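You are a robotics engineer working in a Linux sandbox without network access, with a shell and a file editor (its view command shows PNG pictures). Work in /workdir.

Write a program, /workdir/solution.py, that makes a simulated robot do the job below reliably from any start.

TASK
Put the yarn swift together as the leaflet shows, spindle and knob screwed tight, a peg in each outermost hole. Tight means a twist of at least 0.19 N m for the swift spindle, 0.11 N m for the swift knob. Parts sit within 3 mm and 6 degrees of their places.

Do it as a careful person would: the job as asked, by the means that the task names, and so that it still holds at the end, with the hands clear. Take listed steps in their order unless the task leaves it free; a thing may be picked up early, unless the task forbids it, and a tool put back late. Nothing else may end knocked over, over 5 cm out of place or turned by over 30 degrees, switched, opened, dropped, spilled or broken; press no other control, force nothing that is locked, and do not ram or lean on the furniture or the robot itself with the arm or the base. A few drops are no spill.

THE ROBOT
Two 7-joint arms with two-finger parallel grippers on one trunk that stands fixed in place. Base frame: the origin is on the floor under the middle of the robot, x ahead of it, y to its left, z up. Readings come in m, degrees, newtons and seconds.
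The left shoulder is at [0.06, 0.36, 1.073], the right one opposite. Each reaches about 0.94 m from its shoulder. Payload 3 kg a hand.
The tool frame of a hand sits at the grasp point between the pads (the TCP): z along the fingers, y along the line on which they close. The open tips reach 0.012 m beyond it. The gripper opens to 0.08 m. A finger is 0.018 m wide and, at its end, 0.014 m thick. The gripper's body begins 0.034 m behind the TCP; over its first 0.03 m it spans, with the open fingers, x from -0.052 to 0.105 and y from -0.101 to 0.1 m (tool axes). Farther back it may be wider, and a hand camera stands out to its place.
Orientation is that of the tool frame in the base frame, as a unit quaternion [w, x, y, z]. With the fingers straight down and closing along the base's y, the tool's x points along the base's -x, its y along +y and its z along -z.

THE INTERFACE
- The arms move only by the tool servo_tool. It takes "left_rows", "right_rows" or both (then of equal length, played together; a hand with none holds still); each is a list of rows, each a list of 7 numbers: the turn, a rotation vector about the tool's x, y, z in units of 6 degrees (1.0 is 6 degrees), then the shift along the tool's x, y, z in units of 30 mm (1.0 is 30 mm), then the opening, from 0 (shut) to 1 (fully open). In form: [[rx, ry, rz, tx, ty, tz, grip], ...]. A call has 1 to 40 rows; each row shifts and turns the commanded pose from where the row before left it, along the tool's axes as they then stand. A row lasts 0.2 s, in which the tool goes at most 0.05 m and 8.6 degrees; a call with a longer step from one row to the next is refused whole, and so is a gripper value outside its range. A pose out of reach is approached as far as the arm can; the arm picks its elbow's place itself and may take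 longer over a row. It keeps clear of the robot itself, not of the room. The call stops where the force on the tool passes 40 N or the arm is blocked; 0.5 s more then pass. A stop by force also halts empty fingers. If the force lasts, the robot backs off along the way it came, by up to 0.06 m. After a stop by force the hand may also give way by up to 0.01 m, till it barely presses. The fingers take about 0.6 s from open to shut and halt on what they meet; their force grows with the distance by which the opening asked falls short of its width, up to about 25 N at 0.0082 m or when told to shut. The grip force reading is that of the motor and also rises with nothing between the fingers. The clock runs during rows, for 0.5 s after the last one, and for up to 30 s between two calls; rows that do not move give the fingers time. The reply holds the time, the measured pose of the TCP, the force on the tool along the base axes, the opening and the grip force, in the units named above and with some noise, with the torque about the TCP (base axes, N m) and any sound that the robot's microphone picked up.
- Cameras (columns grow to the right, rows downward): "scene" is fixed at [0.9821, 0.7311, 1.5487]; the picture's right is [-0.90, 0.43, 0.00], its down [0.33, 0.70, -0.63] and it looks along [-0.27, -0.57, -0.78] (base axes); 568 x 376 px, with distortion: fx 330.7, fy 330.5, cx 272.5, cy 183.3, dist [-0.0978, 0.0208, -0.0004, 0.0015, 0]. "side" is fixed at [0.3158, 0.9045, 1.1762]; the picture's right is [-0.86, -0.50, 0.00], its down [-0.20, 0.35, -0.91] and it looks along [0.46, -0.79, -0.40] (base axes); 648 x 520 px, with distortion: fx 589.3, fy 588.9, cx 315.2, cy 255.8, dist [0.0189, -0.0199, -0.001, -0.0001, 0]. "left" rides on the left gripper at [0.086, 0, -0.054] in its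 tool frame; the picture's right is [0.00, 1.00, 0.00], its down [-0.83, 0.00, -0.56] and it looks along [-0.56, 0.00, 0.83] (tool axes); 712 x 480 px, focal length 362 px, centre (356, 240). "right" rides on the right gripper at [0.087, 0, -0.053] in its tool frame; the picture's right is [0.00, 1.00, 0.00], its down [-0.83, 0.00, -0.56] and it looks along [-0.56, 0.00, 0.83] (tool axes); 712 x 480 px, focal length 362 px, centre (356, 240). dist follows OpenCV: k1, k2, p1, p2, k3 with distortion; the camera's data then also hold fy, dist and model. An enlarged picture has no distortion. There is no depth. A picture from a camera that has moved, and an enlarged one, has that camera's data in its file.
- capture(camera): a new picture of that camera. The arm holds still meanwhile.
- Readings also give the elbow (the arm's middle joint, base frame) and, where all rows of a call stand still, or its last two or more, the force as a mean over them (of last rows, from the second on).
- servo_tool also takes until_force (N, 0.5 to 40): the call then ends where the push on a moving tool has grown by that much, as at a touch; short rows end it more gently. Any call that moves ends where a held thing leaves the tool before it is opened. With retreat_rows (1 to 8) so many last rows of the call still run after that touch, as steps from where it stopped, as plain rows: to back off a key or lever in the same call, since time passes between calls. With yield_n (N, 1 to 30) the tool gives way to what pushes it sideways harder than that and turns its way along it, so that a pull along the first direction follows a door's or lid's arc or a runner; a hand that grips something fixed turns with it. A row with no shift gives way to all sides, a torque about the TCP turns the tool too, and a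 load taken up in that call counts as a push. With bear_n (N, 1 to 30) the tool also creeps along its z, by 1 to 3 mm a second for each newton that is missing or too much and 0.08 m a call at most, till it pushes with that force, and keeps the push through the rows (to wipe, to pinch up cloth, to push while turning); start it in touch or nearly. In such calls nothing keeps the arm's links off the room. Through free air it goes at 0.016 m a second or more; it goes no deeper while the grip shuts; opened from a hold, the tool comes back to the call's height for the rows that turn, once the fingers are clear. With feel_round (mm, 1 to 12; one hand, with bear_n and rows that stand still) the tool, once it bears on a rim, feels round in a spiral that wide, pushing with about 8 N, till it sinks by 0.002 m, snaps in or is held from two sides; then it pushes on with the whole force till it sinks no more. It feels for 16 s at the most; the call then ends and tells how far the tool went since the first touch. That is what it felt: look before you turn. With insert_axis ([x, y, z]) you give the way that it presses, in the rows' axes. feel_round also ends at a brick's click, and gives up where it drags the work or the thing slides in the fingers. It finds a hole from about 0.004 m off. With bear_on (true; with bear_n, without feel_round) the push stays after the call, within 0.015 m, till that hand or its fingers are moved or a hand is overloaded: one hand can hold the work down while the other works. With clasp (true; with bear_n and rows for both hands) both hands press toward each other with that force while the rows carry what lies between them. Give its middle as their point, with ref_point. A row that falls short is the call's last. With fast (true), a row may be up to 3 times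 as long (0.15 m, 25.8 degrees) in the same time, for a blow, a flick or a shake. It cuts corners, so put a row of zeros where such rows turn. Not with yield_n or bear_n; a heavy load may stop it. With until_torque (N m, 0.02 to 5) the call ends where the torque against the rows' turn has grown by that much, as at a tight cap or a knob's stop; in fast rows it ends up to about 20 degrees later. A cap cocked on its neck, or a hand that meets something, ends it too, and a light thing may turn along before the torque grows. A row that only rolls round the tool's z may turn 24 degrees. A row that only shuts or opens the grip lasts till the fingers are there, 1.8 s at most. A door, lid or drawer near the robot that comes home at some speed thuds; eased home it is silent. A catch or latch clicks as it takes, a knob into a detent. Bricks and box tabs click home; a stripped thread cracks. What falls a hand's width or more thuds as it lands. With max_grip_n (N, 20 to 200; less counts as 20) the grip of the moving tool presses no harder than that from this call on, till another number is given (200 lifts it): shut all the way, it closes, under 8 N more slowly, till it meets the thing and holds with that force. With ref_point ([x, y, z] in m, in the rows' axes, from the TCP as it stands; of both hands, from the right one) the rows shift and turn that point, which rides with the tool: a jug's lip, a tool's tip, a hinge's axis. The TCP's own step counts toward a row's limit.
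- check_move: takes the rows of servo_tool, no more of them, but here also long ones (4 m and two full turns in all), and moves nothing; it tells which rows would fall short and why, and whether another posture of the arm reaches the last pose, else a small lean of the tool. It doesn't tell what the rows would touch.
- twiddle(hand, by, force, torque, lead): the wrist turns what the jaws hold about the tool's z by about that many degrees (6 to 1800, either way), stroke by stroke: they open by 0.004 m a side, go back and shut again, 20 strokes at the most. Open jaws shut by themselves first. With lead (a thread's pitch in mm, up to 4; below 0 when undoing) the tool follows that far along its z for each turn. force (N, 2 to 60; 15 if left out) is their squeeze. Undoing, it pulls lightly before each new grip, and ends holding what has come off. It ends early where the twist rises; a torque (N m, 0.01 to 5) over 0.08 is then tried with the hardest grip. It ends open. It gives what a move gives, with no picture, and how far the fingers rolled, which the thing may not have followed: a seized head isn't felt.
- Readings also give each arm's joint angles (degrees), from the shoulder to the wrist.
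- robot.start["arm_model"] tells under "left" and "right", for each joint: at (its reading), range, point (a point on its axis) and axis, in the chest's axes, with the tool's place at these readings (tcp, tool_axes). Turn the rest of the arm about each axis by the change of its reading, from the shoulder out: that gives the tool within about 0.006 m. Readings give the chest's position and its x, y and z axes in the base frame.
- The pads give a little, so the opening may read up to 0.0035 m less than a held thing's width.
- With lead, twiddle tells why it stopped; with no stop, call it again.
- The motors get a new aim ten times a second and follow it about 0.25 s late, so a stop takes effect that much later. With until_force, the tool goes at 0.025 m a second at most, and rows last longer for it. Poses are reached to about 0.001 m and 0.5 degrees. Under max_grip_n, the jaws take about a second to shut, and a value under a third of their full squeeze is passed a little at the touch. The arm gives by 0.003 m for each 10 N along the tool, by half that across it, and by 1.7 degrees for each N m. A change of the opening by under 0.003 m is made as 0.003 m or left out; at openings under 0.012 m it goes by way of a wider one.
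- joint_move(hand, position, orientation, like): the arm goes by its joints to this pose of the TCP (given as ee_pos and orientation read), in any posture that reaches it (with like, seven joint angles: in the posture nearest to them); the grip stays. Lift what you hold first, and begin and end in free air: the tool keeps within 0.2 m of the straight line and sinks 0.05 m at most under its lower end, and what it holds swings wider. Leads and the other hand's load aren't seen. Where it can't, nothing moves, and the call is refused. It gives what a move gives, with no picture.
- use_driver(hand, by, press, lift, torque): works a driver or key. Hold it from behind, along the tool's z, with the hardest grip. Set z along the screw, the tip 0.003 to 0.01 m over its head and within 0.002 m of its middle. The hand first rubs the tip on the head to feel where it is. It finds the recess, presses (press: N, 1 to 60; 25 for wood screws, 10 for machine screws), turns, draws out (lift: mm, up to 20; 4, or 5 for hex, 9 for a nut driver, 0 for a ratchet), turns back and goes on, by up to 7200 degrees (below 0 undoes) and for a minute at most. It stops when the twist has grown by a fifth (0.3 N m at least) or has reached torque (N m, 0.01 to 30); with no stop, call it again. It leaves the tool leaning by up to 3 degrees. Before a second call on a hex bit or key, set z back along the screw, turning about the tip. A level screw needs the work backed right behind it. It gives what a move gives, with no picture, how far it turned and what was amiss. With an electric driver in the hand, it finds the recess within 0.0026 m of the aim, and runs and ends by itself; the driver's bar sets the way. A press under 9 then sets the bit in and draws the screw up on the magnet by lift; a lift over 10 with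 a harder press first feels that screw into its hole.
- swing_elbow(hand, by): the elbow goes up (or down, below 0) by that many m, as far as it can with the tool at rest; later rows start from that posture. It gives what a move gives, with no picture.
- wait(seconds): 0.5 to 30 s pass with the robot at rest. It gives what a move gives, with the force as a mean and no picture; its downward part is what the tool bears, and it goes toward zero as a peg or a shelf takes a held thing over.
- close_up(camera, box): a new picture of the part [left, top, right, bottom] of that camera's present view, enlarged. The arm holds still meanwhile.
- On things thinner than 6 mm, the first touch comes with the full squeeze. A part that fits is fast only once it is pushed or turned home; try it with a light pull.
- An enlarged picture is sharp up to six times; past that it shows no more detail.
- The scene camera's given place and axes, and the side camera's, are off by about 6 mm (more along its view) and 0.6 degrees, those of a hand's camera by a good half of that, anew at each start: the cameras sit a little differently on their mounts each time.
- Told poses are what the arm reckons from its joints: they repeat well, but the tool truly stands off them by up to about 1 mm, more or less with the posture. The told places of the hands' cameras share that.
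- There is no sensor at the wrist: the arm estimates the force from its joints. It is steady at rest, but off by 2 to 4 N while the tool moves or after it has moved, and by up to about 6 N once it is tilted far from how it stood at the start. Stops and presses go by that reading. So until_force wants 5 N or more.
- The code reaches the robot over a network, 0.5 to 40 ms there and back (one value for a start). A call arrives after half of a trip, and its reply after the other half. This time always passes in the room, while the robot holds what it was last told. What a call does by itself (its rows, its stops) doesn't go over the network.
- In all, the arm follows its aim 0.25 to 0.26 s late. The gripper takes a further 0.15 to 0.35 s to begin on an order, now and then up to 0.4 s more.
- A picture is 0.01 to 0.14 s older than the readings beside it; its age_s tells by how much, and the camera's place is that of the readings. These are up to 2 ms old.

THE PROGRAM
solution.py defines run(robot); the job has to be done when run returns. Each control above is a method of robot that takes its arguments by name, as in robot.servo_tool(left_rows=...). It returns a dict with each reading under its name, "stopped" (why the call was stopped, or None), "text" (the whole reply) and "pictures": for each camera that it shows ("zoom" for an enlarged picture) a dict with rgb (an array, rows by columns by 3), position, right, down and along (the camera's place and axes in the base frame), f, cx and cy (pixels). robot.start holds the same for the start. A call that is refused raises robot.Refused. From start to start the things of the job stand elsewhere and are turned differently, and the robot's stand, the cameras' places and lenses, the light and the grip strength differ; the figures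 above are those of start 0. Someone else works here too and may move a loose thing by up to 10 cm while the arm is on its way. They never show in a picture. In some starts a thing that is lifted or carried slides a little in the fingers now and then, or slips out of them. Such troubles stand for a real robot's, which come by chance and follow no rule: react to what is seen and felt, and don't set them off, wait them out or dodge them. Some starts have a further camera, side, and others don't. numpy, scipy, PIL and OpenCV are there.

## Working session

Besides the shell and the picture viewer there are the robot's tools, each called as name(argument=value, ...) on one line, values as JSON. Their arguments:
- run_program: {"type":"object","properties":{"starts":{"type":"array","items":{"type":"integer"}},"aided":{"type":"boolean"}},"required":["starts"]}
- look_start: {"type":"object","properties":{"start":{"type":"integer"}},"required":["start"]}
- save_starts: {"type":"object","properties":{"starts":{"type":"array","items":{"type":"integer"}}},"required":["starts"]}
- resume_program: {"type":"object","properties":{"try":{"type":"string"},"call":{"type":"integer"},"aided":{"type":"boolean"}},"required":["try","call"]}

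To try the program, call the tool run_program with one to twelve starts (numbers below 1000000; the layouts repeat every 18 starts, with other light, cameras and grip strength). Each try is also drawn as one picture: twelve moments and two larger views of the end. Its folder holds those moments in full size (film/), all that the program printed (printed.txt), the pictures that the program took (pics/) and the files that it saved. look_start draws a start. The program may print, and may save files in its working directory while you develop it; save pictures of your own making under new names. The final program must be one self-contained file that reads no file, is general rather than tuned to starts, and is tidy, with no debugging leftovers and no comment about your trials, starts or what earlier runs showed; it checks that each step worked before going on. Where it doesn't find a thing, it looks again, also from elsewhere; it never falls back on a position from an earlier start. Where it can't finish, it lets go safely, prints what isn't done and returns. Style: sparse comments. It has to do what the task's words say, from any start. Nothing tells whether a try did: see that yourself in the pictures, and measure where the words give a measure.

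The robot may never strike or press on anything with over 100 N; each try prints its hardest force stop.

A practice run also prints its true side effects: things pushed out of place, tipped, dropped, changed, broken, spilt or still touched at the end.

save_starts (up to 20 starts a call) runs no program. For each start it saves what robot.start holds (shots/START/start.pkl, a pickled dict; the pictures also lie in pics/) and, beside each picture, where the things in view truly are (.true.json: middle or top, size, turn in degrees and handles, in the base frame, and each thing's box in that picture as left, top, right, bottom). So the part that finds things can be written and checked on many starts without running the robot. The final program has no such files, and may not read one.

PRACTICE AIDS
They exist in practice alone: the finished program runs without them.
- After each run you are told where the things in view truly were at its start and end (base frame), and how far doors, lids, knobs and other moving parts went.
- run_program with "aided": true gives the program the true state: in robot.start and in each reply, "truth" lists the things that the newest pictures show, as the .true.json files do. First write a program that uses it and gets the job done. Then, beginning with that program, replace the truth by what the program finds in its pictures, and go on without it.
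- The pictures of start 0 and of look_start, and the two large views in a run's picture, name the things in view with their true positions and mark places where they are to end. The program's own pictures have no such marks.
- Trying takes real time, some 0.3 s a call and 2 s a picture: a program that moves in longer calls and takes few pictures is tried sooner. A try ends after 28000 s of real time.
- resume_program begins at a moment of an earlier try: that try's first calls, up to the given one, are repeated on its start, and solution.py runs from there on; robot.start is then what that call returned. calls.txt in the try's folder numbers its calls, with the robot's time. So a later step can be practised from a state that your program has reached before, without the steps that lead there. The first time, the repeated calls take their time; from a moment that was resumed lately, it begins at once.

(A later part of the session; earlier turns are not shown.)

```bash
cd /workdir; cat dev/src/e_scene.py; cat dev/wrap.py; cat dev/tr2.sh
```

```text
# ---------------------------------------------------------------- what stands where

STEPS = ('foot', 'spindle', 'ring', 'lower arm', 'upper arm', 'knob', 'peg', 'peg', 'peg', 'peg')
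HEIGHT = {'foot': 0, 'spindle': 0.0329, 'ring': 0.035, 'lower arm': 0.054, 'upper arm': 0.054, 'knob': 0.075}
ENTRY = {'foot': 0.022, 'spindle': 0.016, 'ring': 0.0465, 'lower arm': 0.0265, 'upper arm': 0.018, 'knob': 0.008,
         'peg': 0.013}  # height over its seat at which a part first meets the swift
THREAD = {'spindle': 0.0045, 'knob': 0.007}
ROTOR = ('lower arm', 'upper arm', 'peg')
STILL = np.zeros(2)


class Scene:
    def __init__(self, arms):
        self.arms, self.board, self.rack, self.base = arms, Part('board'), Part('rack'), Part('base')
        self.stand, self.rotor, self.loose = [self.base], [], [Part(kind) for kind in STEPS]
        self.home = None  # where the base first lay

    def parts(self, *but):
        return [p for p in (self.rack, *self.stand, *self.rotor, *self.loose) if p.T is not None and p not in but]

    def obstacles(self, *but):
        """The parts, and round the board the room that the leaflet and other things on the table may take."""
        slope = self.board.T @ shift(0.215, 0, -0.01) @ turn(Y, 32)
        return (bulk(self.parts(*but)) + placed([span(-400, 400, 390, 600, -9, 38)], self.board.T)
                + placed([span(0, 99, -450, 450, 0, 340)], slope))

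    def costs(self, arm, poses, opening, obstacles):
        """What it costs to bring the hand down to each of the poses; infinite where that can't be done."""
        hand, cost = fingers(opening) + PALM, np.full(len(poses), np.inf)
        floor = np.where(overhang(self.board, poses[:, :3, 3]) > 0, TABLE, TOP)
        at = np.flatnonzero((poses[:, 2, 2] < -0.55) & (lowest(poses, hand) > floor + 0.8 * MM))
        strain = arm.strain(poses[at])
        at, strain = at[np.isfinite(strain)], strain[np.isfinite(strain)]
        T = poses[at]
        room = np.min([gaps(shift(z=z) @ T, hand, obstacles, 0.015) for z in (0, LIFT / 2, LIFT)], 0)
        room[gaps(T, hand, bulk([self.board]), MM) < 0.8 * MM] = 0
        twisted = apart(T, arm.T)
        away = np.minimum(1, norm(T[:, :2, 3] - arm.T[:2, 3], axis=1) / 0.04 + 2 * twisted) + 0.1 * twisted
        awkward = 4 * (1 + T[:, 2, 2]) + 8 * np.abs(T[:, 2, 1]) + 4 * (1 - room / 0.015) ** 2
        blind = 4 * (gaps(T, SIGHT, obstacles, MM) < 0)
        failed = sum(1.5 * (apart(T, S) < 0.6) * (norm(T[:, :3, 3] - S[:3, 3], axis=1) < 0.012) for S in arm.shunned)
        cost[at] = np.where(room > 2.5 * MM, strain + awkward + away + blind + failed, np.inf)
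        return cost

    def table(self, arm, kind, places, grips, obstacles):
        """For each place of the part and each grip, the cost of the best tool pose, and that pose."""
        poses = np.array([alike(kind, T) for T in places])[:, None] @ np.array([grip.T for grip in grips])[:, None]
        cost = np.zeros(poses.shape[:3])
        for opening in {grip.open for grip in grips}:
            at = [grip.open == opening for grip in grips]
            cost[:, at] = self.costs(arm, poses[:, at].reshape(-1, 4, 4), opening, obstacles).reshape(cost[:, at].shape)
        best = np.take_along_axis(poses, cost.argmin(2)[..., None, None, None], 2)[:, :, 0]
        return cost.min(2) + [grip.cost / 2 for grip in grips], best

    def reach(self, part, obstacles):
        """The least that it costs to take the part where it lies."""
        return min(self.table(arm, part.kind, [part.T], GRIPS[part.kind], obstacles)[0].min() for arm in self.arms)

    def arrange(self):
        """Sets the swift level, and its rotor on the spindle."""
        for group, z in ((self.stand, 0.011), (self.rotor, 0.065)):
            if group:
                fix = flat(*self.base.p[:2], TOP + z, heading(group[0].T)) @ inv(group[0].T)
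                for part in group:
                    part.T = fix @ part.T

    def displace(self, degrees, slide):
        """Turns the rotor, and slides the whole swift."""
        spun = about(self.base.p, turn(Z, degrees))
        for part in self.stand + self.rotor:
            part.T = shift(*slide) @ (spun @ part.T if part in self.rotor else part.T)

    @contextmanager
    def suppose(self, degrees, slide=STILL):
        self.displace(degrees, slide)
        yield
        self.displace(-degrees, -slide)

    def spin(self):
        return heading(inv(self.base.T) @ self.rotor[0].T) if self.rotor else 0.0

    def seats(self, kind):
        if kind == 'peg':
            holes = [bar_.T @ shift(x, 0, 0.041) for bar_ in self.rotor[:2] for x in (-0.16, 0.16)]
            return [T for T in holes if all(norm(T[:3, 3] - peg.p) > 0.03 for peg in self.rotor[2:])]
        return [self.base.T @ flat(0, 0, HEIGHT[kind], {'foot': 90, 'upper arm': 90 + self.spin()}.get(kind, 0))]

    def seat_of(self, part):
        """The free seat nearest to the part, turned as the part is, as far as the seat allows."""
        seat = min(self.seats(part.kind), key=lambda T: norm(T[:3, 3] - part.p))
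        if part.kind in BARS:
            return max(alike(part.kind, seat), key=lambda T: T[:3, 0] @ part.T[:3, 0])
        return pose((swing(part.T[:3, 2], seat[:3, 2]) @ part.T)[:3, :3], seat[:3, 3])

    def misfit(self, part):
        """How far the part is beside and over its seat, and turned from it (degrees)."""
        off = inv(self.seat_of(part)) @ part.T
        return norm(off[:2, 3]), off[2, 3], np.degrees(Rotation.from_matrix(off[:3, :3]).magnitude())

    def seated(self, part, height=0.0, slack=0):
        """Whether the part is on its seat, or at most that high over it and turned by slack degrees more."""
        beside, over, turned_ = self.misfit(part)
        return beside < (3 if part.kind == 'peg' else 2.2) * MM and -5 * MM < over < height + 2 * MM \
            and turned_ < slack + (3 if part.kind in BARS else 6)

    def add(self, part):
        self.arrange()
        part.T = self.seat_of(part)
        self.loose.remove(part)
        (self.rotor if part.kind in ROTOR else self.stand).append(part)

    def ghosts(self, *kinds):
        return [Part(kind, self.seats(kind)[0]) for kind in kinds if any(p.kind == kind for p in self.loose)]

    def sockets(self, kind):
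        """Poses in the rack's free holes."""
        if kind not in ('peg', 'spindle'):
            return []
        holes = [self.rack.T @ shift(x, 0, {'peg': 0.045, 'spindle': 0.0384}[kind]) for x in np.arange(-0.12, 0.13, 0.06)]
        return [T for T in holes if all(norm(T[:2, 3] - p.p[:2]) > 0.02 or p.p[2] > T[2, 3] + 0.02 for p in self.parts(self.rack))]

    def free_places(self, part):
        """Poses in which the part could be laid down on the board, clear of all else and of the swift to be."""
        kind = part.kind
        turns = {'ring': [np.eye(4)], 'knob': [np.eye(4)] + [turn(Z, a) @ turn(Y, 90) for a in range(0, 360, 45)] * int(lean(part.T) > 60)}
        tilt = {'spindle': 102, 'peg': 87}.get(kind, 0)
        turns = turns.get(kind) or [turn(Z, a) @ turn(Y, tilt) for a in range(0, 360 if tilt else 180, 45)]
        spots = [carry(self.board.T, np.array([x, y, 0])) for x in np.arange(-0.15, 0.11, 0.05) for y in np.arange(-0.25, 0.31, 0.05)]
        poses = np.array([shift(*spot[:2], rest_height(kind, R)) @ R for spot in spots for R in turns])
        poses = poses[[overhang(self.board, carry(T, part.shape.corners)).max() == 0 for T in poses]]
        room = gaps(poses, part.shape.bulk, self.obstacles(part) + bulk(self.ghosts('foot') * (kind != 'foot')), 0.06)
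        best = np.argsort(norm(poses[:, :2, 3] - self.board.p[:2] + (0.12, 0.08), axis=1) - 5 * room)
        return list(poses[[i for i in best if room[i] > 0.015][:12 * len(turns) + 12]])

    def refit(self, views, reach=5, degrees=3):
        """Fits the swift to the views. Returns how well it fits where its parts are to be seen."""
        self.arrange()
        others, wide = self.parts(), (reach, reach, 0, 0, 0, degrees)
        hits = [best_fit(self.stand + self.rotor, views, others, (3, 3, 1.5, 0.25, 0.25, 2), wide)]
        if self.rotor:
            spun, tipped = (1.5, 1.5, 0, 0, 0, 10), (0, 0, 0, 4, 4, 3)
            play = (1.5, 1.5, 0.7, 0.2, 0.2, 3) if self.stand[-1].kind == 'knob' else (1.5, 1.5, 1.5, 0.7, 0.7, 3)
            hits = [best_fit(self.rotor, views, others, play, spun, tipped),
                    best_fit(self.stand, views, others, (1, 1, 1, 0.2, 0.2, 2), spun)]
        elif len(self.stand) > 1:  # the foot has play in its notch
            groups = self.stand[1:2], self.stand[:1] + self.stand[2:]
            hits = [fit(Body(group, (0.3, 0.3, 0.05, 0.02, 0.02, 0.2)), views, others, (4, 3))[1] for group in groups]
        return share(np.concatenate(hits), 40)

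    def track(self, views, reach=5, degrees=3):
        """Follows the swift from where it was, further afield if it doesn't fit there."""
        group, best = self.stand + self.rotor, (0.0, None)
        before = [part.T for part in group]
        for turned_, wider in ((0, 0), (0, 10), (-15, 4), (-30, 4)):
            if best[0] < 0.62:
                put(group, about(before[0][:3, 3], turn(Z, turned_)) @ np.array(before))
                score = self.refit(views, reach + wider, max(degrees, 8 * bool(wider))) - 0.05 * bool(wider)
                best = max(best, (score, [part.T for part in group]), key=lambda b: b[0])
        put(group, best[1] if best[0] > 0.5 else before)
        if best[0] <= 0.5:
            raise Trouble('the swift is not where it was')

    def find_swift(self, views):
        """Finds the swift as far as it is built: where it was, or else wherever there is a walnut bar."""
        group, before, best = self.stand + self.rotor, self.base.T, (0.0, None)
        shape = np.array([inv(before) @ part.T for part in group])
        spots = patches('base', views, self.loose, self.board, (0.26, 0.04), np.arange(0, 180, 2), 2)
        starts = [before] + [flat(*p, before[2, 3], heading(before) + wrap(a - heading(before), 90)) for p, a in spots]
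        for spin, start in itertools.product((0, 20, -20, 40, -40, 60, -60, 80, -80) if self.rotor else (0,), starts):
            if best[0] < 0.75:
                put(group, [start @ turn(Z, spin * (part in self.rotor)) @ T for part, T in zip(group, shape)])
                self.refit(views, 20, 10)
                best = max(best, (self.refit(views), [part.T for part in group]), key=lambda b: b[0])
        put(group, best[1] if best[0] > 0.55 else before @ shape)
        if best[0] <= 0.55:
            raise Trouble('the swift was not found')

    def refit_load(self, arm, views):
        """Finds how the part lies between the fingers. Returns how well it fits."""
        part, others, tool = arm.load, self.parts(), views[0].tool
        frame = tool @ turn(Y, np.degrees(np.arctan2(arm.held[0, 2], arm.held[2, 2])))
        best, facets = (0.0, tool @ arm.held), 15 * (part.kind in THREAD)
        for slide, pivot_, good in ((0, 0, 1), (5, 0, 0.85), (14, 0, 0.7), *((6, a, 0.62) for a in (14, -14, 28, -28))):
            if best[0] < good:
                part.T = tool @ turn(Y, pivot_) @ arm.held
                search(Body([part], (9,) * 6, frame), views[:1], others, (slide, 0, slide, 0, min(2 * slide, 12), 0))
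                search(Body([part], (9,) * 6, part.T), views, others, (0, 0, 0, 0, 0, facets))
                score = agreement(part, *refine(Body([part], (1.5, 0.3, 1.5, 0.7, 2, 0.7 + facets), frame), views, others))
                best = max(best, (score - slide / 200 - abs(pivot_) / 500, part.T), key=lambda b: b[0])
        arm.held = inv(tool) @ best[1]
        part.T = arm.T @ arm.held
        return best[0]

    def find(self, part, views):
        """Finds a loose part anew, unless it is still where it was."""
        if part.T is None or recognise(part, views, self.parts(), 8) < 0.78:
            part.T, seats = None, []
            if part.kind == self.loose[0].kind and part is not self.base:
                seats = [seat @ shift(z=THREAD.get(part.kind, 0) / 2) for seat in self.seats(part.kind)]
            best, finder = (0.6, None), find_bar if part.kind in BARS else find_small
            for level in LEVELS:
                if best[0] < 0.7:
                    sockets = self.sockets(part.kind) + seats if level == 0 else []
                    for score, T in finder(part.kind, views, self.parts(), self.board, sockets, level):
                        if level == 0 or gaps(T[None], part.shape.bulk, bulk(self.parts()))[0] < 4 * MM:
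                            best = max(best, (score - 0.05 * bool(level), T), key=lambda b: b[0])
            part.T = best[1]
        part.lay = part.T

    def take_in(self, views):
        """Brings all places up to date from pictures of the whole board."""
        if self.board.T is None:
            self.board.T = find_board(views)
            self.rack.T = self.board.T @ shift(y=-0.33)
            body = Body([self.board, self.rack], (20, 20, 0.1, 0.01, 0.01, 2))
            search(body, views, [], (20, 20, 0, 0, 0, 1))
            if share(fit(body, views, [], (8, 6, 4, 3))[1]) < 0.35:
                self.board.T = self.rack.T = None
                raise Trouble('the board was not found')
        grid = np.array([(x, y, 0) for x in np.arange(-0.18, 0.19, 0.02) for y in np.arange(-0.3, 0.36, 0.02)])
        wood = carry(self.board.T, grid)
        for arm in self.arms:
            own = [view for view in views if view.arm is arm]
            colours = [view.sample(view.rgb, view.project(wood[view.open_to(wood, [])])[0][None])[0] for view in own]
            arm.white = np.median(np.vstack(colours), 0) if own else arm.white
        for view in views:
            anchor(view, [self.board, self.rack], self.parts())
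        if len(self.stand) == 1:
            self.find(self.base, views)
        else:
            self.find_swift(views)
        if self.base.T is None:
            raise Trouble('the base was not found')
        self.home = self.base.p[:2] if self.home is None else self.home
        self.arrange()
        for part in sorted(self.loose, key=lambda p: (p.kind not in BARS, p.kind != 'peg')):
            self.find(part, views)

# ======== development wrapper ========
import time as _time, pickle as _pickle, traceback as _tb, sys as _sys
np.set_printoptions(precision=1, suppress=True, linewidth=200)
_F = open('trace.txt', 'w')
def _log(*a): print(*a, file=_F, flush=True)
_NAMES = {'cross foot': 'foot', 'swift spindle': 'spindle', 'spacer ring': 'ring', 'swift knob': 'knob', 'swift base': 'base', 'yarn peg': 'peg'}
class Logged:
    def __init__(s, robot):
        s.r, s.start, s.Refused, s.n, s.t, s.truth, s.npic = robot, robot.start, robot.Refused, 0, 0, [], 0
        s.rec = open('replies.pkl', 'wb'); _pickle.dump(robot.start, s.rec)
    def __getattr__(s, name):
        def call(**kw):
            r = getattr(s.r, name)(**kw); s.n += 1
            if r.get('truth'): s.truth = r['truth']
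            slim = dict(r); slim['pictures'] = {k: {**p, 'rgb': cv2.imencode('.png', np.asarray(p['rgb'], np.uint8))[1]} for k, p in (r.get('pictures') or {}).items()}
            _pickle.dump((name, kw, slim), s.rec); s.rec.flush()
            o = f'   {s.n} {name[:7]}'; s.npic += len(slim['pictures'])
            for side in ('left', 'right'):
                if (side + '_rows' in kw or kw.get('hand') == side) and side + '_ee_pos' in r:
                    s.t = r['t']
                    o += f" {side[0].upper()}{len(kw.get(side + '_rows', []))} p{np.round(np.array(r[side + '_ee_pos']) * 1000, 1).tolist()} F{r[side + '_wrist_force']} M{r[side + '_moment']} w{r[side + '_grip_width'] * 1000:.1f}/{r[side + '_finger_force']} q{[round(v) for v in r[side + '_joint angles']]} t{r['t']}"
            o += ' ' + ' '.join(f'{k}={v}' for k, v in kw.items() if not k.endswith('_rows'))
            tail = [l for l in r['text'].split('\n') if not l.startswith(('t:', 'left_', 'right_', 'chest')) and 'stops so far' not in l and 'joints allow' not in l]
            if name not in ('capture', 'close_up'): o += ' | ' + ' | '.join(tail)
            else: o += f' pic#{s.npic}'
            _log(o.replace(', ', ','))
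            return r
        return call
_R = None
def _err(part):
    if part is None or part.T is None: return 'none'
    c = [np.array(t['centre']) for t in _R.truth if _NAMES.get(t['name'], t['name']) == part.kind]
    o = f'{part.kind}{part.p * 1000} h{heading(part.T):.1f} l{lean(part.T):.1f}'
    return o + (f' err{(part.p - min(c, key=lambda q: norm(q - part.p))) * 1000}' if c else '')
def _show(v):
    if isinstance(v, Part): return _err(v)
    if isinstance(v, Arm): return v.side + (f'<{_err(v.load)}>' if v.load else '')
    if isinstance(v, Move): return f"{v.arm.side} c{v.cost:.1f} grip{v.grip.T[:3, 3] * 1000} t{v.grip.tilt} roll{v.arm.angles(v.pick)[0]:.0f} seat={v.seat}"
    if isinstance(v, (float, np.floating)): return f'{v:.4g}'
    if isinstance(v, tuple): return '(' + ' '.join(map(_show, v)) + ')'
    if isinstance(v, Scene): return _err(v.base) + (f' spin{v.spin():.1f}' if v.base.T is not None else '')
    if isinstance(v, (str, int, bool)): return str(v)
    return ''
def _trace(owner, name, enter=False, extra=None):
    f = getattr(owner, name) if owner else globals()[name]
    def g(*a, **k):
        t0 = _time.process_time()
        if enter: _log(f'>> {name} [{_R.n} t{_R.t}]', *map(_show, a))
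        try: r = f(*a, **k)
        except Trouble as e:
            _log(f'!! {name}: {e}'); raise
        if not enter: _log(f'== {name}', *map(_show, a), '->', _show(r), extra(*a) if extra else '', f'cpu{_time.process_time() - t0:.1f}')
        return r
    if owner: setattr(owner, name, g)
    else: globals()[name] = g
for _n in ('survey', 'step', 'fetch', 'lay_down', 'put_back', 'hand_over', 'mate', 'screw', 'tighten', 'shove', 'rake', 'make_room', 'finish', 'let_go', 'park'):
    if hasattr(Job, _n): _trace(Job, _n, True)
for _n in ('route', 'gauge', 'hindrance', 'twist_on'): _trace(Job, _n)
for _n in ('refit', 'find'): _trace(Scene, _n)
_trace(Scene, 'refit_load', extra=lambda s, a, v: f'held{(a.held @ a.grasp.T)[:3, 3] * 1000}{Rotation.from_matrix((a.held @ a.grasp.T)[:3, :3]).as_rotvec(degrees=True)}')
_trace(None, 'calibrate')
def _in_survey():
    f = _sys._getframe(1)
    while f:
        if f.f_code.co_name in ('find_bar', 'find_small', 'find'): return True
        f = f.f_back
    return False
_locate = locate
def locate(part, views, others, reach=6):
    r = _locate(part, views, others, reach)
    if not _in_survey(): _log('== locate', _err(part), f'{r:.2f}')
    return r
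_S = open('snaps.pkl', 'wb'); _J = []
_vinit = View.__init__
def _vi(s, picture, arm):
    _vinit(s, picture, arm); s.no = _R.n
View.__init__ = _vi
_jinit = Job.__init__
def _ji(s, robot):
    _J.append(s); _jinit(s, robot)
Job.__init__ = _ji
def _snap(name, views, part=None, arm=None):
    sc = _J[0].scene; allp = [sc.board, sc.rack, *sc.stand, *sc.rotor, *sc.loose]
    _pickle.dump(dict(name=name, n=_R.n, truth=_R.truth, views=[(v.no, v.arm.side, v.arm.lens, v.arm.white, v.arm.mount, v.opening, v.fix) for v in views],
        parts=[(p.kind, p.T) for p in allp], ns=len(sc.stand), nr=len(sc.rotor), part=allp.index(part) if part in allp else None,
        arm=arm and (arm.side, arm.T, arm.held, arm.grasp and dict(arm.grasp.__dict__))), _S); _S.flush()
def _snapper(owner, name, pick):
    f = getattr(owner, name) if owner else globals()[name]
    def g(*a, **k):
        if not _in_survey(): _snap(name, *pick(*a))
        return f(*a, **k)
    if owner: setattr(owner, name, g)
    else: globals()[name] = g
_snapper(Scene, 'refit_load', lambda s, a, v, *r: (v, a.load, a))
_snapper(Scene, 'refit', lambda s, v, *r: (v,))
_snapper(Scene, 'take_in', lambda s, v, *r: (v,))
_snapper(None, 'locate', lambda p, v, *r: (v, p))
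_run = run
def run(robot):
    global _R
    _R = Logged(robot); t0 = _time.time()
    try: _run(_R)
    except Exception:
        _log(_tb.format_exc()); print(_tb.format_exc()[-900:])
    print(f'calls {_R.n} pics {_R.npic} sim {_R.t} real {_time.time() - t0:.0f} cpu {_time.process_time():.0f}')
# like tr.sh but drops locate lines inside surveys
sh /workdir/dev/tr.sh "$@" | awk '/^>> survey/{s=1} /^>> (step|finish|let_go)/{s=0} !(s && /^== locate/)'
```

```bash
cd /workdir; sed -n 1,290p dev/src/f_job.py
```

```text
# ---------------------------------------------------------------- the job

STROKE = 255  # degrees that the wrist turns in one go: an odd number of half facets
RECEIVE = turn(X, -60) @ turn(Z, -90) @ DOWN


class Job:
    def __init__(self, robot):
        self.left, self.right = self.arms = Arm(robot, 'left'), Arm(robot, 'right')
        self.scene, self.surveys, self.calibrated = Scene(self.arms), 0, set()
        self.move = None  # the one that is being made

    # ---- moving about

    def travel(self, arm, goal, opening=None, alone=True):
        """Goes to the pose over all that is in the way, as low as is safe."""
        for other in self.arms:
            if alone and other is not arm and other.off(other.rest) > 0.03:
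                self.travel(other, other.rest, alone=False)
        boxes = fingers(max(arm.opening, opening or 0)) + PALM
        for droop in (-7, 7) if arm.load else ():
            boxes += placed(arm.load.shape.bulk, turn(Y, droop) @ arm.held)
        for z in np.arange(min(arm.T[2, 3], goal[2, 3]), TOP + 0.36, 0.012):
            a, b = (shift(z=max(0, z - T[2, 3])) @ T for T in (arm.T, goal))
            way = np.array(arm.path(a, b, 0.025 if arm.load else 0.04))
            if self.scene.board.T is None:
                if z > TOP + 0.25:
                    break
            elif min(gaps(way, boxes, self.scene.obstacles(arm.load)).min(), lowest(way, boxes).min() - TOP) > 0.016:
                break
        if opening is not None:
            arm.grip = min(1.0, opening / 0.08)
        stopped = arm.follow(arm.path(arm.T, a, 0.025) + list(way) + arm.path(b, goal, 0.025))
        if not stopped and arm.off(goal) > 3 * MM:
            stopped = arm.go(goal)
        if stopped or arm.off(goal) > 6 * MM:
            raise Trouble(f'the {arm.side} hand did not get where it was to go')

    def descend(self, arm, goal):
        """Brings the open hand down round a part."""
        arm.go(shift(z=0.03) @ goal, 0.02)
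        for height in (0.008, 0):
            if arm.go(shift(z=height) @ goal, 0.004, until_force=8) and arm.off(goal) > 2 * MM:
                raise Trouble('the fingers met something on their way down')

    def survey(self):
        """Looks at the whole board with both hands; each time from somewhat other places."""
        views, (dx, dy) = [], [(0, 0), (-0.04, 0.04), (0.02, -0.04), (-0.08, 0)][self.surveys % 4]
        self.surveys += 1
        for arm, stops in zip(self.arms, ([(0.59, 0.33, 1.06, 0), (0.73, 0.46, 1.02, -90)],
                                          [(0.59, -0.03, 1.06, 0), (0.73, -0.19, 1.02, 90)])):
            for stop in stops:
                self.travel(arm, shift(dx, dy) @ flat(*stop) @ DOWN, 0.08)
                arm.jaws(0.08)
                views += arm.look()
                if calibrate(views[-1]) > 0.7:
                    self.calibrated.add(arm)
        if len(self.calibrated) < 2:
            raise Trouble('a hand camera does not show the fingers clearly')
        self.scene.take_in(views)
        return views

    # ---- planning

    def meeting(self):
        """The left hand's pose when it takes the spindle over."""
        return shift(*self.scene.board.p + (-0.12, -0.07, 0.145)) @ RECEIVE

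    def stroke_start(self, arm, T):
        """The upright pose at T's place, with the pads on T's facets, from which the wrist can turn a whole stroke."""
        roll = arm.mid_roll(shift(*T[:3, 3]) @ DOWN) + STROKE / 2
        return shift(*T[:3, 3]) @ turn(Z, roll + wrap(heading(T) - roll, 30)) @ DOWN

    def seat_table(self, arm, part, seats):
        """Like table, for the part's seats. Threaded parts need an upright hand, or else the other hand."""
        scene, grips, obstacles = self.scene, GRIPS[part.kind], self.scene.obstacles(part)
        if part.kind not in THREAD:
            cost, poses = scene.table(arm, 'peg hole' if part.kind == 'peg' else part.kind, seats, grips, obstacles)
            return cost + [grip.blindness() if part.kind in BARS else 0 for grip in grips], poses
        cost, poses = np.full((1, len(grips)), np.inf), np.zeros((1, len(grips), 4, 4))
        for i, grip in enumerate(grips):
            if grip.tilt == 0:
                poses[0, i] = self.stroke_start(arm, seats[0] @ grip.T)
                cost[0, i] = arm.strain(poses[0, i])[0] + grip.cost
            elif part.kind == 'spindle' and arm is self.right and grip.width == COLLAR_GRIP.width:
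                spindle = self.meeting() @ inv(SHAFT.T)
                T = min((spindle @ turn(Z, a) @ grip.T for a in (0, 180)), key=lambda T: T[2, 2])
                taker = placed(fingers(SHAFT.open) + PALM, self.meeting())
                room = gaps(T[None], fingers(grip.open) + PALM, taker + obstacles)[0]
                poses[0, i], cost[0, i] = T, arm.strain(T)[0] + 4 * (1 - room / 0.03) ** 2 if room > 3 * MM else np.inf
        return cost, poses

    def route(self, part, seats, aside=False):
        """The first move on the best way to a seat. Where needed (or with aside) the way leads over free places."""
        scene, grips = self.scene, GRIPS[part.kind]
        rows = [[scene.table(arm, part.kind, [part.T], grips, scene.obstacles(part)) for arm in self.arms],
                [self.seat_table(arm, part, seats) for arm in self.arms]]
        direct = min((here[0] + there[0]).min() for here, there in zip(*rows))
        places = scene.free_places(part) if aside or direct > 16 else []
        if places:
            later = scene.ghosts('foot', 'lower arm', 'upper arm') if part.kind == 'knob' else scene.ghosts('foot')
            obstacles = scene.obstacles(part) + bulk([p for p in later if p.kind != part.kind])
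            rows.append([scene.table(arm, part.kind, places, grips, obstacles) for arm in self.arms])
        cost, poses = (np.concatenate([np.concatenate([t[i] for t in row], 1) for row in rows]) for i in (0, 1))
        left = np.r_[np.inf, np.zeros(len(seats)), np.full(len(places), np.inf)]
        for _ in range(2):
            left[1:] = np.minimum(left, 6 + (cost + (cost + left[:, None]).min(0)).min(1))[1:]
        if aside:
            left[1:1 + len(seats)] = np.inf
        total = cost[0] + cost + left[:, None]
        goal, i = np.unravel_index(total.argmin(), total.shape)
        return Move(total[goal, i], self.arms[i // len(grips)], grips[i % len(grips)], poses[0, i], poses[goal, i],
                    goal <= len(seats))

    def hindrance(self, part):
        """A loose part that lies where this one is to go, or that couldn't be taken once it is there."""
        scene = self.scene
        ghosts = {'foot': scene.ghosts('foot'), 'lower arm': scene.ghosts('lower arm', 'upper arm')}.get(part.kind)
        for other in scene.loose if ghosts else ():
            if other is not part and other.T is not None and norm(other.p - scene.base.p) < 0.3:
                if gaps(other.T[None], other.shape.bulk, bulk(ghosts))[0] < 8 * MM:
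                    return other
                if other.kind not in BARS and scene.reach(other, scene.obstacles(other, part) + bulk(ghosts)) > 8:
                    return other
        return None

    # ---- taking and placing

    def fetch(self, part, seats, aside=False):
        """Picks the part up and returns the move that it is held for."""
        scene, looks = self.scene, 0
        while True:
            self.move = move = self.route(part, seats, aside)
            if np.isinf(move.cost):
                self.make_room(part)
                raise Trouble(f'there is no way to take the {part.kind}')
            arm, hover = move.arm, shift(z=LIFT) @ move.pick
            if looks and arm.off(hover) < 0.012:
                break
            self.travel(arm, hover, move.grip.open)
            looks += 1
            if relocate(part, arm.look(), scene.parts()) < 0.55 or looks > 4:
                raise Trouble(f'the {part.kind} is not where it was')
            part.lay = part.T
        self.descend(arm, move.pick)
        arm.clamp(move.grip.width)
        x, _, z = (inv(arm.T) @ move.pick)[:3, 3]
        arm.load, arm.held, arm.grasp, arm.taken = part, shift(x, 0, z) @ inv(move.grip.T), move.grip, arm.T
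        arm.rise(0.025)
        return move

    def make_room(self, part):
        """Gets the swift out of the way of a part that can't be taken, or else pushes the part aside."""
        scene, swift, best = self.scene, self.scene.stand + self.scene.rotor, (np.inf,)
        dx = scene.home[0] + 0.025 * np.sign(scene.base.p[0] - part.p[0]) - scene.base.p[0]
        moves = [(a, STILL) for a in (0, 22, -22, 45, -45) if scene.rotor or not a]
        for slide in (np.array([dx, s * dy]) for s in (-1, 1) for dy in (0.04, 0.09, 0.14, 0.19)):
            way = np.array([shift(*k * slide) for k in (0.2, 0.4, 0.6, 0.8, 1)])
            if gaps(way, bulk(swift), bulk(scene.parts(*swift))).min() > MM and abs(scene.base.p[1] + slide[1] - scene.home[1]) < 0.21:
                moves.append((0, slide))
        for degrees, slide in moves:
            with scene.suppose(degrees, slide):
                crowding = 60 - 200 * gaps(part.T[None], part.shape.bulk, bulk(swift), 0.15)[0]
                cost = min(scene.reach(part, scene.obstacles(part)), crowding) + 30 * norm(slide) + 5 * bool(degrees or slide.any())
            best = min(best, (cost, degrees, slide), key=lambda b: b[0])
        if best[1] or best[2].any():
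            self.shove(*best[1:])
        else:
            self.rake(part)

    def rake(self, part):
        """Pushes the part's thick end toward the open and toward the robot, with the fingers shut."""
        scene, corners, starts, pushes, merits = self.scene, carry(part.T, part.shape.corners), [], [], []
        obstacles = scene.obstacles(part) + bulk([scene.board] * int(overhang(scene.board, part.p) > 0))
        low, high = corners[:, 2].min(), corners[:, 2].max()
        aim = 0.7 * corners[corners[:, 2] > high - MM].mean(0) + 0.3 * part.p
        hands = np.array([turn(Z, a) @ turn(Y, tilt) @ DOWN for a in range(0, 360, 30) for tilt in (0, -22, 22, -45, 45)])
        for way in (turn(Z, a)[:3, 0] for a in range(0, 360, 20)):
            room = gaps(np.array([shift(*d * way) @ part.T for d in (0.006, 0.015, 0.03, 0.045)]), part.shape.bulk, obstacles)
            merit = 100 * room.sum() + 5 * way @ unit(scene.board.p - (0.08, 0, 0) - part.p)
            for back, z in itertools.product((0.03, 0.045), (low + 4 * MM, high - 4.5 * MM)):
                for T, under in zip(hands, lowest(hands, fingers(0))):
                    starts.append(shift(*(aim - back * way - 0.008 * T[:3, 2])[:2], z - under) @ T)
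                    pushes.append(shift(*(back + 0.025) * way))
                    merits.append(merit - 200 * (z - low))
        starts, pushes = np.array(starts), np.array(pushes)
        arm, i = self.cheapest(lambda arm: scene.costs(arm, starts, 0, scene.obstacles()) - merits
                               + scene.costs(arm, pushes @ starts, 0, scene.obstacles(part)))
        self.travel(arm, shift(z=LIFT) @ starts[i], 0)
        self.descend(arm, starts[i])
        arm.go(pushes[i] @ starts[i], 0.004, until_force=10)
        arm.rise(LIFT)

    def cheapest(self, costs_for):
        """The arm that has the least of all costs, and the index of that cost."""
        cost = np.array([costs_for(arm) for arm in self.arms])
        side, i = np.unravel_index(cost.argmin(), cost.shape)
        if np.isinf(cost[side, i]):
            raise Trouble('neither hand can get to the work')
        return self.arms[side], i

    def check_load(self, arm, views):
        if self.scene.refit_load(arm, views) < 0.5:
            raise Trouble(f'the {arm.load.kind} is not to be seen between the fingers')

    def lay_down(self, arm, place):
        """Lays the held part down in this pose."""
        part = arm.load
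        self.travel(arm, shift(z=0.04) @ place @ inv(arm.held))
        if part.kind not in BARS:
            self.scene.refit_load(arm, arm.look())
            place = pose((swing(part.T[:3, 2], place[:3, 2]) @ part.T)[:3, :3], place[:3, 3])
        goal = place @ inv(arm.held)
        goal[2, 3] += max(-0.5 * MM, TOP - lowest(goal[None], fingers(arm.grasp.open) + PALM)[0])
        arm.go(shift(z=0.014) @ goal, 0.01)
        arm.go(goal, 0.002, until_force=8)
        arm.release(arm.grasp.open)
        part.T = part.lay = place
        arm.rise(LIFT)

    def put_back(self, arm):
        """Lays the held part down where it came from or on a free place; failing that, with the hand as it took it."""
        scene, part = self.scene, arm.load
        places = np.vstack([alike(part.kind, T) for T in [part.lay] + scene.sockets(part.kind) + scene.free_places(part)])
        cost = scene.costs(arm, places @ inv(arm.held), arm.grasp.open, scene.obstacles(part))
        cost += 15 * norm(places[:, :3, 3] - part.lay[:3, 3], axis=1)
        R = arm.taken @ arm.held
        self.lay_down(arm, places[cost.argmin()] if np.isfinite(cost.min())
                      else pose(R[:3, :3], [*part.lay[:2, 3], rest_height(part.kind, R)]))

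    def hand_over(self, move):
        giver, taker, part = self.right, self.left, self.right.load
        self.travel(giver, move.place)
        self.check_load(giver, giver.look(carry(part.T, part.shape.corners)))
        spindle = self.meeting() @ inv(SHAFT.T)
        goal = pose((swing(part.T[:3, 2], spindle[:3, 2]) @ part.T)[:3, :3], spindle[:3, 3]) @ inv(giver.held)
        if gaps(goal[None], fingers(giver.grasp.open) + PALM, placed(fingers(0.03) + PALM, self.meeting()))[0] < MM:
            raise Trouble('the spindle has turned between the fingers')
        giver.settle(goal)
        self.travel(taker, shift(y=0.08) @ self.meeting() @ shift(z=-0.07), 0.03, alone=False)
        goal = shift(*carry(part.T, SHAFT.T[:3, 3])) @ swing(spindle[:3, 2], part.T[:3, 2]) @ RECEIVE
        taker.go(goal @ shift(z=-0.05))
        for back in (0.01, 0):
            if taker.go(goal @ shift(z=-back), 0.005, until_force=8):
                taker.go(goal @ shift(z=-0.08))
                raise Trouble('the hands met in passing the spindle')
        try:
            taker.clamp(SHAFT.width)
        except Trouble:
            taker.jaws(0.03)
            taker.go(goal @ shift(z=-0.08))
            raise
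        giver.release(0.05)
        taker.load, taker.held, taker.grasp, taker.taken = part, inv(SHAFT.T), SHAFT, DOWN
        giver.go(giver.T @ shift(z=-0.07))
        self.travel(giver, giver.rest, alone=False)

    def align(self, arm, seat_shows=True):
        """Looks at the held part and its seat together."""
        scene, part = self.scene, arm.load
        end = part.shape.corners[part.shape.corners[:, 2] < (-0.03 if part.kind == 'peg' else 0.012)]
        if part.kind in BARS:
            end = SIGNS * (0.025, 0.025, 0.011)
        detail = np.vstack([carry(part.T, end), carry(shift(z=min(ENTRY[part.kind], 0.02)) @ scene.seat_of(part), end)])
        views = arm.look() if part.kind == 'foot' else arm.look(detail)
        self.check_load(arm, views)
        if seat_shows:
            scene.track(views)

    def over_seat(self, arm, height):
        return self.scene.seat_of(arm.load) @ shift(z=height) @ inv(arm.held)

    def sink(self, arm, height, stir):
        """Lowers the held part to this height over its seat; with stir, in circles of that radius."""
        goal = self.over_seat(arm, height)
        for _ in range(2):
            way = arm.path(arm.T, goal, 0.3 * MM if stir else 1.5 * MM)
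            radii = stir * np.minimum(1, np.minimum(np.arange(len(way)), np.arange(len(way))[::-1]) / 5)
            way = [shift(r * np.cos(0.9 * i), r * np.sin(0.9 * i)) @ T for i, (r, T) in enumerate(zip(radii, way))]
            if not arm.follow(way, until_force=7 if stir else 5) or arm.T[2, 3] < goal[2, 3] + 3 * MM:
                break

    def mate(self, arm, place):
        """Brings the held part down on its seat, or on the start of its thread."""
        scene, part = self.scene, arm.load
        entry, end = ENTRY[part.kind], THREAD.get(part.kind, 0)
        beside = 0.05 * np.sign(place[:3, 1] @ (arm.pivots[0] - place[:3, 3])) * (part.kind in BARS)  # a bar hides its seat
        for stir in (0, 1.2 * MM, 1.8 * MM, 1.2 * MM):
```

```bash
cd /workdir; sed -n 291,540p dev/src/f_job.py
```

```text
            self.travel(arm, shift(z=entry + 0.025) @ place @ shift(y=beside))
            self.align(arm)
            goal = self.over_seat(arm, end)[None]
            room = gaps(goal, fingers(arm.grasp.open - 6 * MM) + PALM, scene.obstacles(part))[0]
            if room < 0 or lowest(goal, fingers(arm.grasp.width) + PALM)[0] < TOP - MM:
                raise Trouble(f'the {part.kind} has turned between the fingers')
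            arm.go(self.over_seat(arm, entry + 0.016), 0.015)
            arm.go(self.over_seat(arm, entry + 0.008), 0.004)
            if arm.off(self.over_seat(arm, entry + 0.008)) > 4 * MM:
                raise Trouble(f'the {part.kind} cannot be brought over its place')
            self.align(arm, not beside)
            arm.go(self.over_seat(arm, entry + 0.004), 0.003)
            arm.settle(self.over_seat(arm, entry + 0.002))
            self.sink(arm, end - (0.0015 if end else 0.0005), stir)
            self.align(arm)
            if scene.seated(part, end + (MM if end else 2 * MM), 4 * (part.kind in BARS)):
                return
            arm.rise(entry + 0.02 - scene.misfit(part)[1])
            scene.arrange()
            place = self.over_seat(arm, 0)
        raise Trouble(f'the {part.kind} does not go into its place')

    def gauge(self, arm, part, degrees=3):
        """Looks where a part that was let go sits on the swift. Returns its height over its seat."""
        scene, height = self.scene, self.scene.misfit(part)[1]
        views = arm.look(carry(part.T, SIGNS * 0.025 if part.kind in BARS else part.shape.corners))
        scene.track(views, 5, degrees)
        seat, facets, best = scene.seat_of(part) @ shift(z=height), 15 * (part.kind in THREAD), (0.0, None)
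        sigma = (1, 1, 0.7, 0.5, 0.5, 1) if part.kind in BARS else (1, 1, 1.5, 1.5, 1.5, 1 + facets)
        for turned_ in (0, 10, -10) if facets else (0,):
            part.T = seat @ turn(Z, turned_)
            score = share(best_fit([part], views, scene.parts(), sigma, (2.5, 2.5, 3, 0, 0, 0)))
            best = max(best, (score, part.T), key=lambda b: b[0])
        if best[0] < 0.5:
            raise Trouble(f'the {part.kind} has not stayed on the swift')
        part.T = part.lay = best[1]
        return scene.misfit(part)[1]

    # ---- screwing

    def twist_on(self, arm, axis, degrees, step, press, **options):
        """Turns the hand clockwise about the upright through axis, pressed down by press.

        Returns how far it turned, and by how much the torque grew."""
        arm.follow([shift(z=-press * k) @ arm.T for k in (0.5, 1, 1)])
        start, torque, angles = arm.T, arm.torque, np.linspace(0, degrees, int(np.ceil(degrees / step)) + 1)[1:]
        arm.follow([shift(z=-a / 360 * MM) @ about(axis, turn(Z, -a)) @ start for a in angles], **options)
        return (heading(start @ inv(arm.T)) + 30) % 360 - 30, arm.torque - torque

    def facet(self, part):
        return heading(inv(self.scene.base.T) @ part.T)

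    def screw(self, arm, part, grip):
        """Screws the part down in strokes that stop at a rise of the twist.

        Such a stop backs off a little, so the last stroke is a short one that goes through and fails to turn the part."""
        scene, firm = self.scene, False
        for _ in range(30):
            facet, base = self.facet(part), heading(scene.base.T)
            if not arm.load:
                arm.settle(self.stroke_start(arm, scene.seat_of(part) @ shift(z=scene.misfit(part)[1]) @ grip.T))
                arm.clamp(grip.width)
            axis = arm.T[:3, 3] + arm.T[:3, 0] * (((part.p if arm.load else scene.base.p) - arm.T[:3, 3]) @ arm.T[:3, 0])
            if firm:
                turned_, torque = self.twist_on(arm, axis, 20, 3, 2.5 * MM)
            else:
                turned_, torque = self.twist_on(arm, axis, STROKE, 7.5, 2 * MM, until_torque=0.25)
            arm.release(grip.open)
            part.T = shift(z=-turned_ / 720 * MM) @ about(part.p, turn(Z, -turned_)) @ part.T
            goal = self.stroke_start(arm, part.T @ grip.T)
            arm.go(shift(*goal[:3, 3]) @ turn(Z, arm.angles(arm.T)[0]) @ DOWN)
            arm.roll(arm.angles(goal)[0] - arm.angles(arm.T)[0])
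            down, moved = self.gauge(arm, part, 10) < 1.6 * MM, facet - self.facet(part)
            resisted = part.kind == 'spindle' or torque > 0.15 or wrap(base - heading(scene.base.T)) > 2
            if firm and down and resisted and abs(wrap(moved - 3, 30)) < 6:
                arm.rise(LIFT)
                return
            firm = down and (abs(wrap(moved - turned_, 30)) > 4 or not firm and turned_ < STROKE - 10)
        raise Trouble(f'the {part.kind} does not go down its thread')

    def tighten(self, part):
        """The smooth shaft slips too soon: holds the base down by the collar and turns that till the fingers slip."""
        scene, press = self.scene, 5 * MM
        for _ in range(10):
            starts = np.array([scene.seat_of(part) @ turn(Z, a) @ COLLAR_GRIP.T for a in range(0, 360, 30)])
            arm, i = self.cheapest(lambda arm: sum(
                scene.costs(arm, about(part.p, turn(Z, -a)) @ starts, COLLAR_GRIP.open, scene.obstacles(part)) for a in (0, 22, 45)))
            seat = scene.seat_of(part)
            self.travel(arm, shift(z=LIFT) @ starts[i], COLLAR_GRIP.open)
            self.gauge(arm, part)
            facet, base = self.facet(part), heading(scene.base.T)
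            start = flat(*scene.seat_of(part)[:3, 3], wrap(heading(part.T) - heading(seat), 30)) @ shift(*-seat[:3, 3]) @ starts[i]
            self.descend(arm, start)
            arm.clamp(COLLAR_GRIP.width)
            turned_ = self.twist_on(arm, part.p, 45, 3, press)[0]
            arm.release(COLLAR_GRIP.open)
            arm.rise(LIFT)
            height = self.gauge(arm, part, 10)
            if abs(wrap(heading(scene.base.T) - base)) > 8:
                press = min(press + 2 * MM, 9 * MM)
            elif height < 1.5 * MM and turned_ > 35 and abs(wrap(self.facet(part) - facet, 30)) < 6:
                return
        raise Trouble('the spindle does not get tight')

    # ---- moving the swift

    def shove(self, degrees, slide=STILL):
        """Pushes the rotor round, or slides the whole swift, with one of its bars between the fingers."""
        scene = self.scene
        scene.arrange()
        bars, moving = scene.rotor[:2] or scene.stand[:2], scene.rotor + scene.stand * (not degrees)
        width = np.ptp(bars[0].shape.corners[:, 1])
        grips = [Grip(width / MM, s * x, 6, tilt) for s in (-1, 1) for x in (60, 80, 100) for tilt in (0, -15, 15)]
        starts, opening = np.array([T @ grip.T for b in bars for T in alike(b.kind, b.T) for grip in grips]), grips[0].open
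        crowded = np.where(gaps(starts, fingers(opening) + PALM, scene.obstacles(*bars)) > 4 * MM, 0, np.inf)

        def way(angle):
            steps = np.linspace(0, 1, int(abs(angle) / 3 + norm(slide) / 0.006) + 2)
            return [shift(*k * slide) @ about(scene.base.p, turn(Z, k * angle)) for k in steps]

        arm, i = self.cheapest(lambda arm: crowded + sum(
            scene.costs(arm, T @ starts, opening, scene.obstacles(*moving)) for T in way(degrees)[::5] + way(degrees)[-1:]))
        held, aim = inv(bars[0].T) @ starts[i], scene.spin() + degrees
        self.travel(arm, shift(z=LIFT) @ starts[i], opening)
        scene.track(arm.look())
        start = bars[0].T @ held
        self.descend(arm, start)
        arm.jaws(width + 3 * MM if degrees else 0)
        arm.follow([T @ start for T in way(wrap(aim - scene.spin()) if degrees else 0)])
        scene.displace(wrap(arm.angles(arm.T)[0] - arm.angles(start)[0]), STILL if degrees else (arm.T - start)[:2, 3])
        arm.jaws(opening)
        arm.rise(LIFT)
        scene.track(arm.look(), 8, 8)
        scene.arrange()

    def offer_hole(self, peg):
        """Turns the rotor by quarters while that brings a free hole into much easier reach."""
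        for _ in range(2):
            options = []
            for degrees in (0, -90, 90, -180, 180):
                with self.scene.suppose(degrees):
                    options.append((self.route(peg, self.scene.seats('peg')).cost + abs(degrees) / 18, abs(degrees), degrees))
                if options[0][0] < 7:
                    break
            if not min(options)[2]:
                break
            self.shove(np.clip(min(options)[2], -90, 90))

    # ---- the steps

    def step(self):
        """Does the next thing that is to be done, and checks it."""
        scene = self.scene
        scene.arrange()
        kind = scene.loose[0].kind
        known = [p for p in scene.loose if p.kind == kind and p.T is not None]
        if not known:
            raise Trouble(f'the {kind} was not found')
        part = min(known, key=lambda p: (not scene.seated(p), lean(p.T) > 20, p.p[0]))
        if scene.seated(part, THREAD.get(kind, 0)):
            arm, grip = self.left, GRIPS[kind][0]
            if kind in THREAD:
                self.travel(arm, shift(z=LIFT) @ self.stroke_start(arm, part.T @ grip.T), grip.open)
                self.gauge(arm, part)
                self.descend(arm, self.stroke_start(arm, part.T @ grip.T))
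        else:
            if kind == 'peg':
                self.offer_hole(part)
            seats, other = scene.seats(kind), self.hindrance(part)
            move = self.fetch(other, scene.seats(other.kind), True) if other else self.fetch(part, seats)
            arm, grip, place = move.arm, move.grip, move.place
            if not move.seat:
                self.lay_down(arm, place @ inv(grip.T))
                return
            if kind == 'spindle' and grip is not SHAFT:
                self.hand_over(move)
                arm, grip, place = self.left, SHAFT, self.stroke_start(self.left, seats[0] @ SHAFT.T)
            self.mate(arm, place)
            if kind not in THREAD:
                arm.release(grip.open)
                part.T = scene.seat_of(part)
                arm.rise(LIFT)
                self.gauge(arm, part)
                if not scene.seated(part):
                    raise Trouble(f'the {kind} is not down in its place')
        if kind in THREAD:
            self.screw(arm, part, grip)
        if kind == 'spindle':
            self.tighten(part)
        scene.add(part)
        self.move, self.left.shunned, self.right.shunned = None, [], []

    def finish(self):
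        """Turns the rotor in line with the feet, as the leaflet shows it, and looks whether all pegs still stand."""
        scene = self.scene
        if norm(scene.home - scene.base.p[:2]) > 0.035:
            self.shove(0, scene.home - scene.base.p[:2])
        for _ in range(4):
            if abs(wrap(scene.spin(), 180)) > 2:
                self.shove(-wrap(scene.spin(), 180))
        views = self.survey()
        for peg in scene.rotor[2:]:
            if recognise(Part('peg', peg.T), views, scene.parts(peg), 3) < 0.4:
                scene.rotor.remove(peg)
                scene.loose.append(peg)
        if scene.loose or abs(wrap(scene.spin(), 180)) > 4:
            raise Trouble('the swift is not as the leaflet shows it')

    def let_go(self):
        """Frees both hands without dropping anything."""
        if self.move:
            self.move.arm.shunned += [self.move.pick, self.move.place]
            self.move = None
        for arm in self.arms:
            if arm.load:
                self.put_back(arm)
            elif arm.T[2, 3] < TOP + 0.2:
                arm.jaws(min(0.08, arm.opening + 0.012))
                arm.rise(LIFT)

    def park(self):
        for arm in self.arms:
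            self.travel(arm, arm.rest, alone=False)


def run(robot):
    job, failures, lost, done = Job(robot), Counter(), True, False
    while not done and failures[len(job.scene.loose)] < 8:
        try:
            if lost:
                job.let_go()
                job.survey()
                lost = False
            if job.scene.loose:
                job.step()
            else:
                job.finish()
                done = True
        except (Trouble, robot.Refused) as trouble:
            print(f'Trying again: {trouble}.')
            failures[len(job.scene.loose)] += 1
            lost = True
    for action in (job.let_go, job.park):
        with suppress(Trouble, robot.Refused):
            action()
    if not done:
        print('Not done:', ', '.join(part.kind for part in job.scene.loose) or 'turning the rotor in line with the feet')
```

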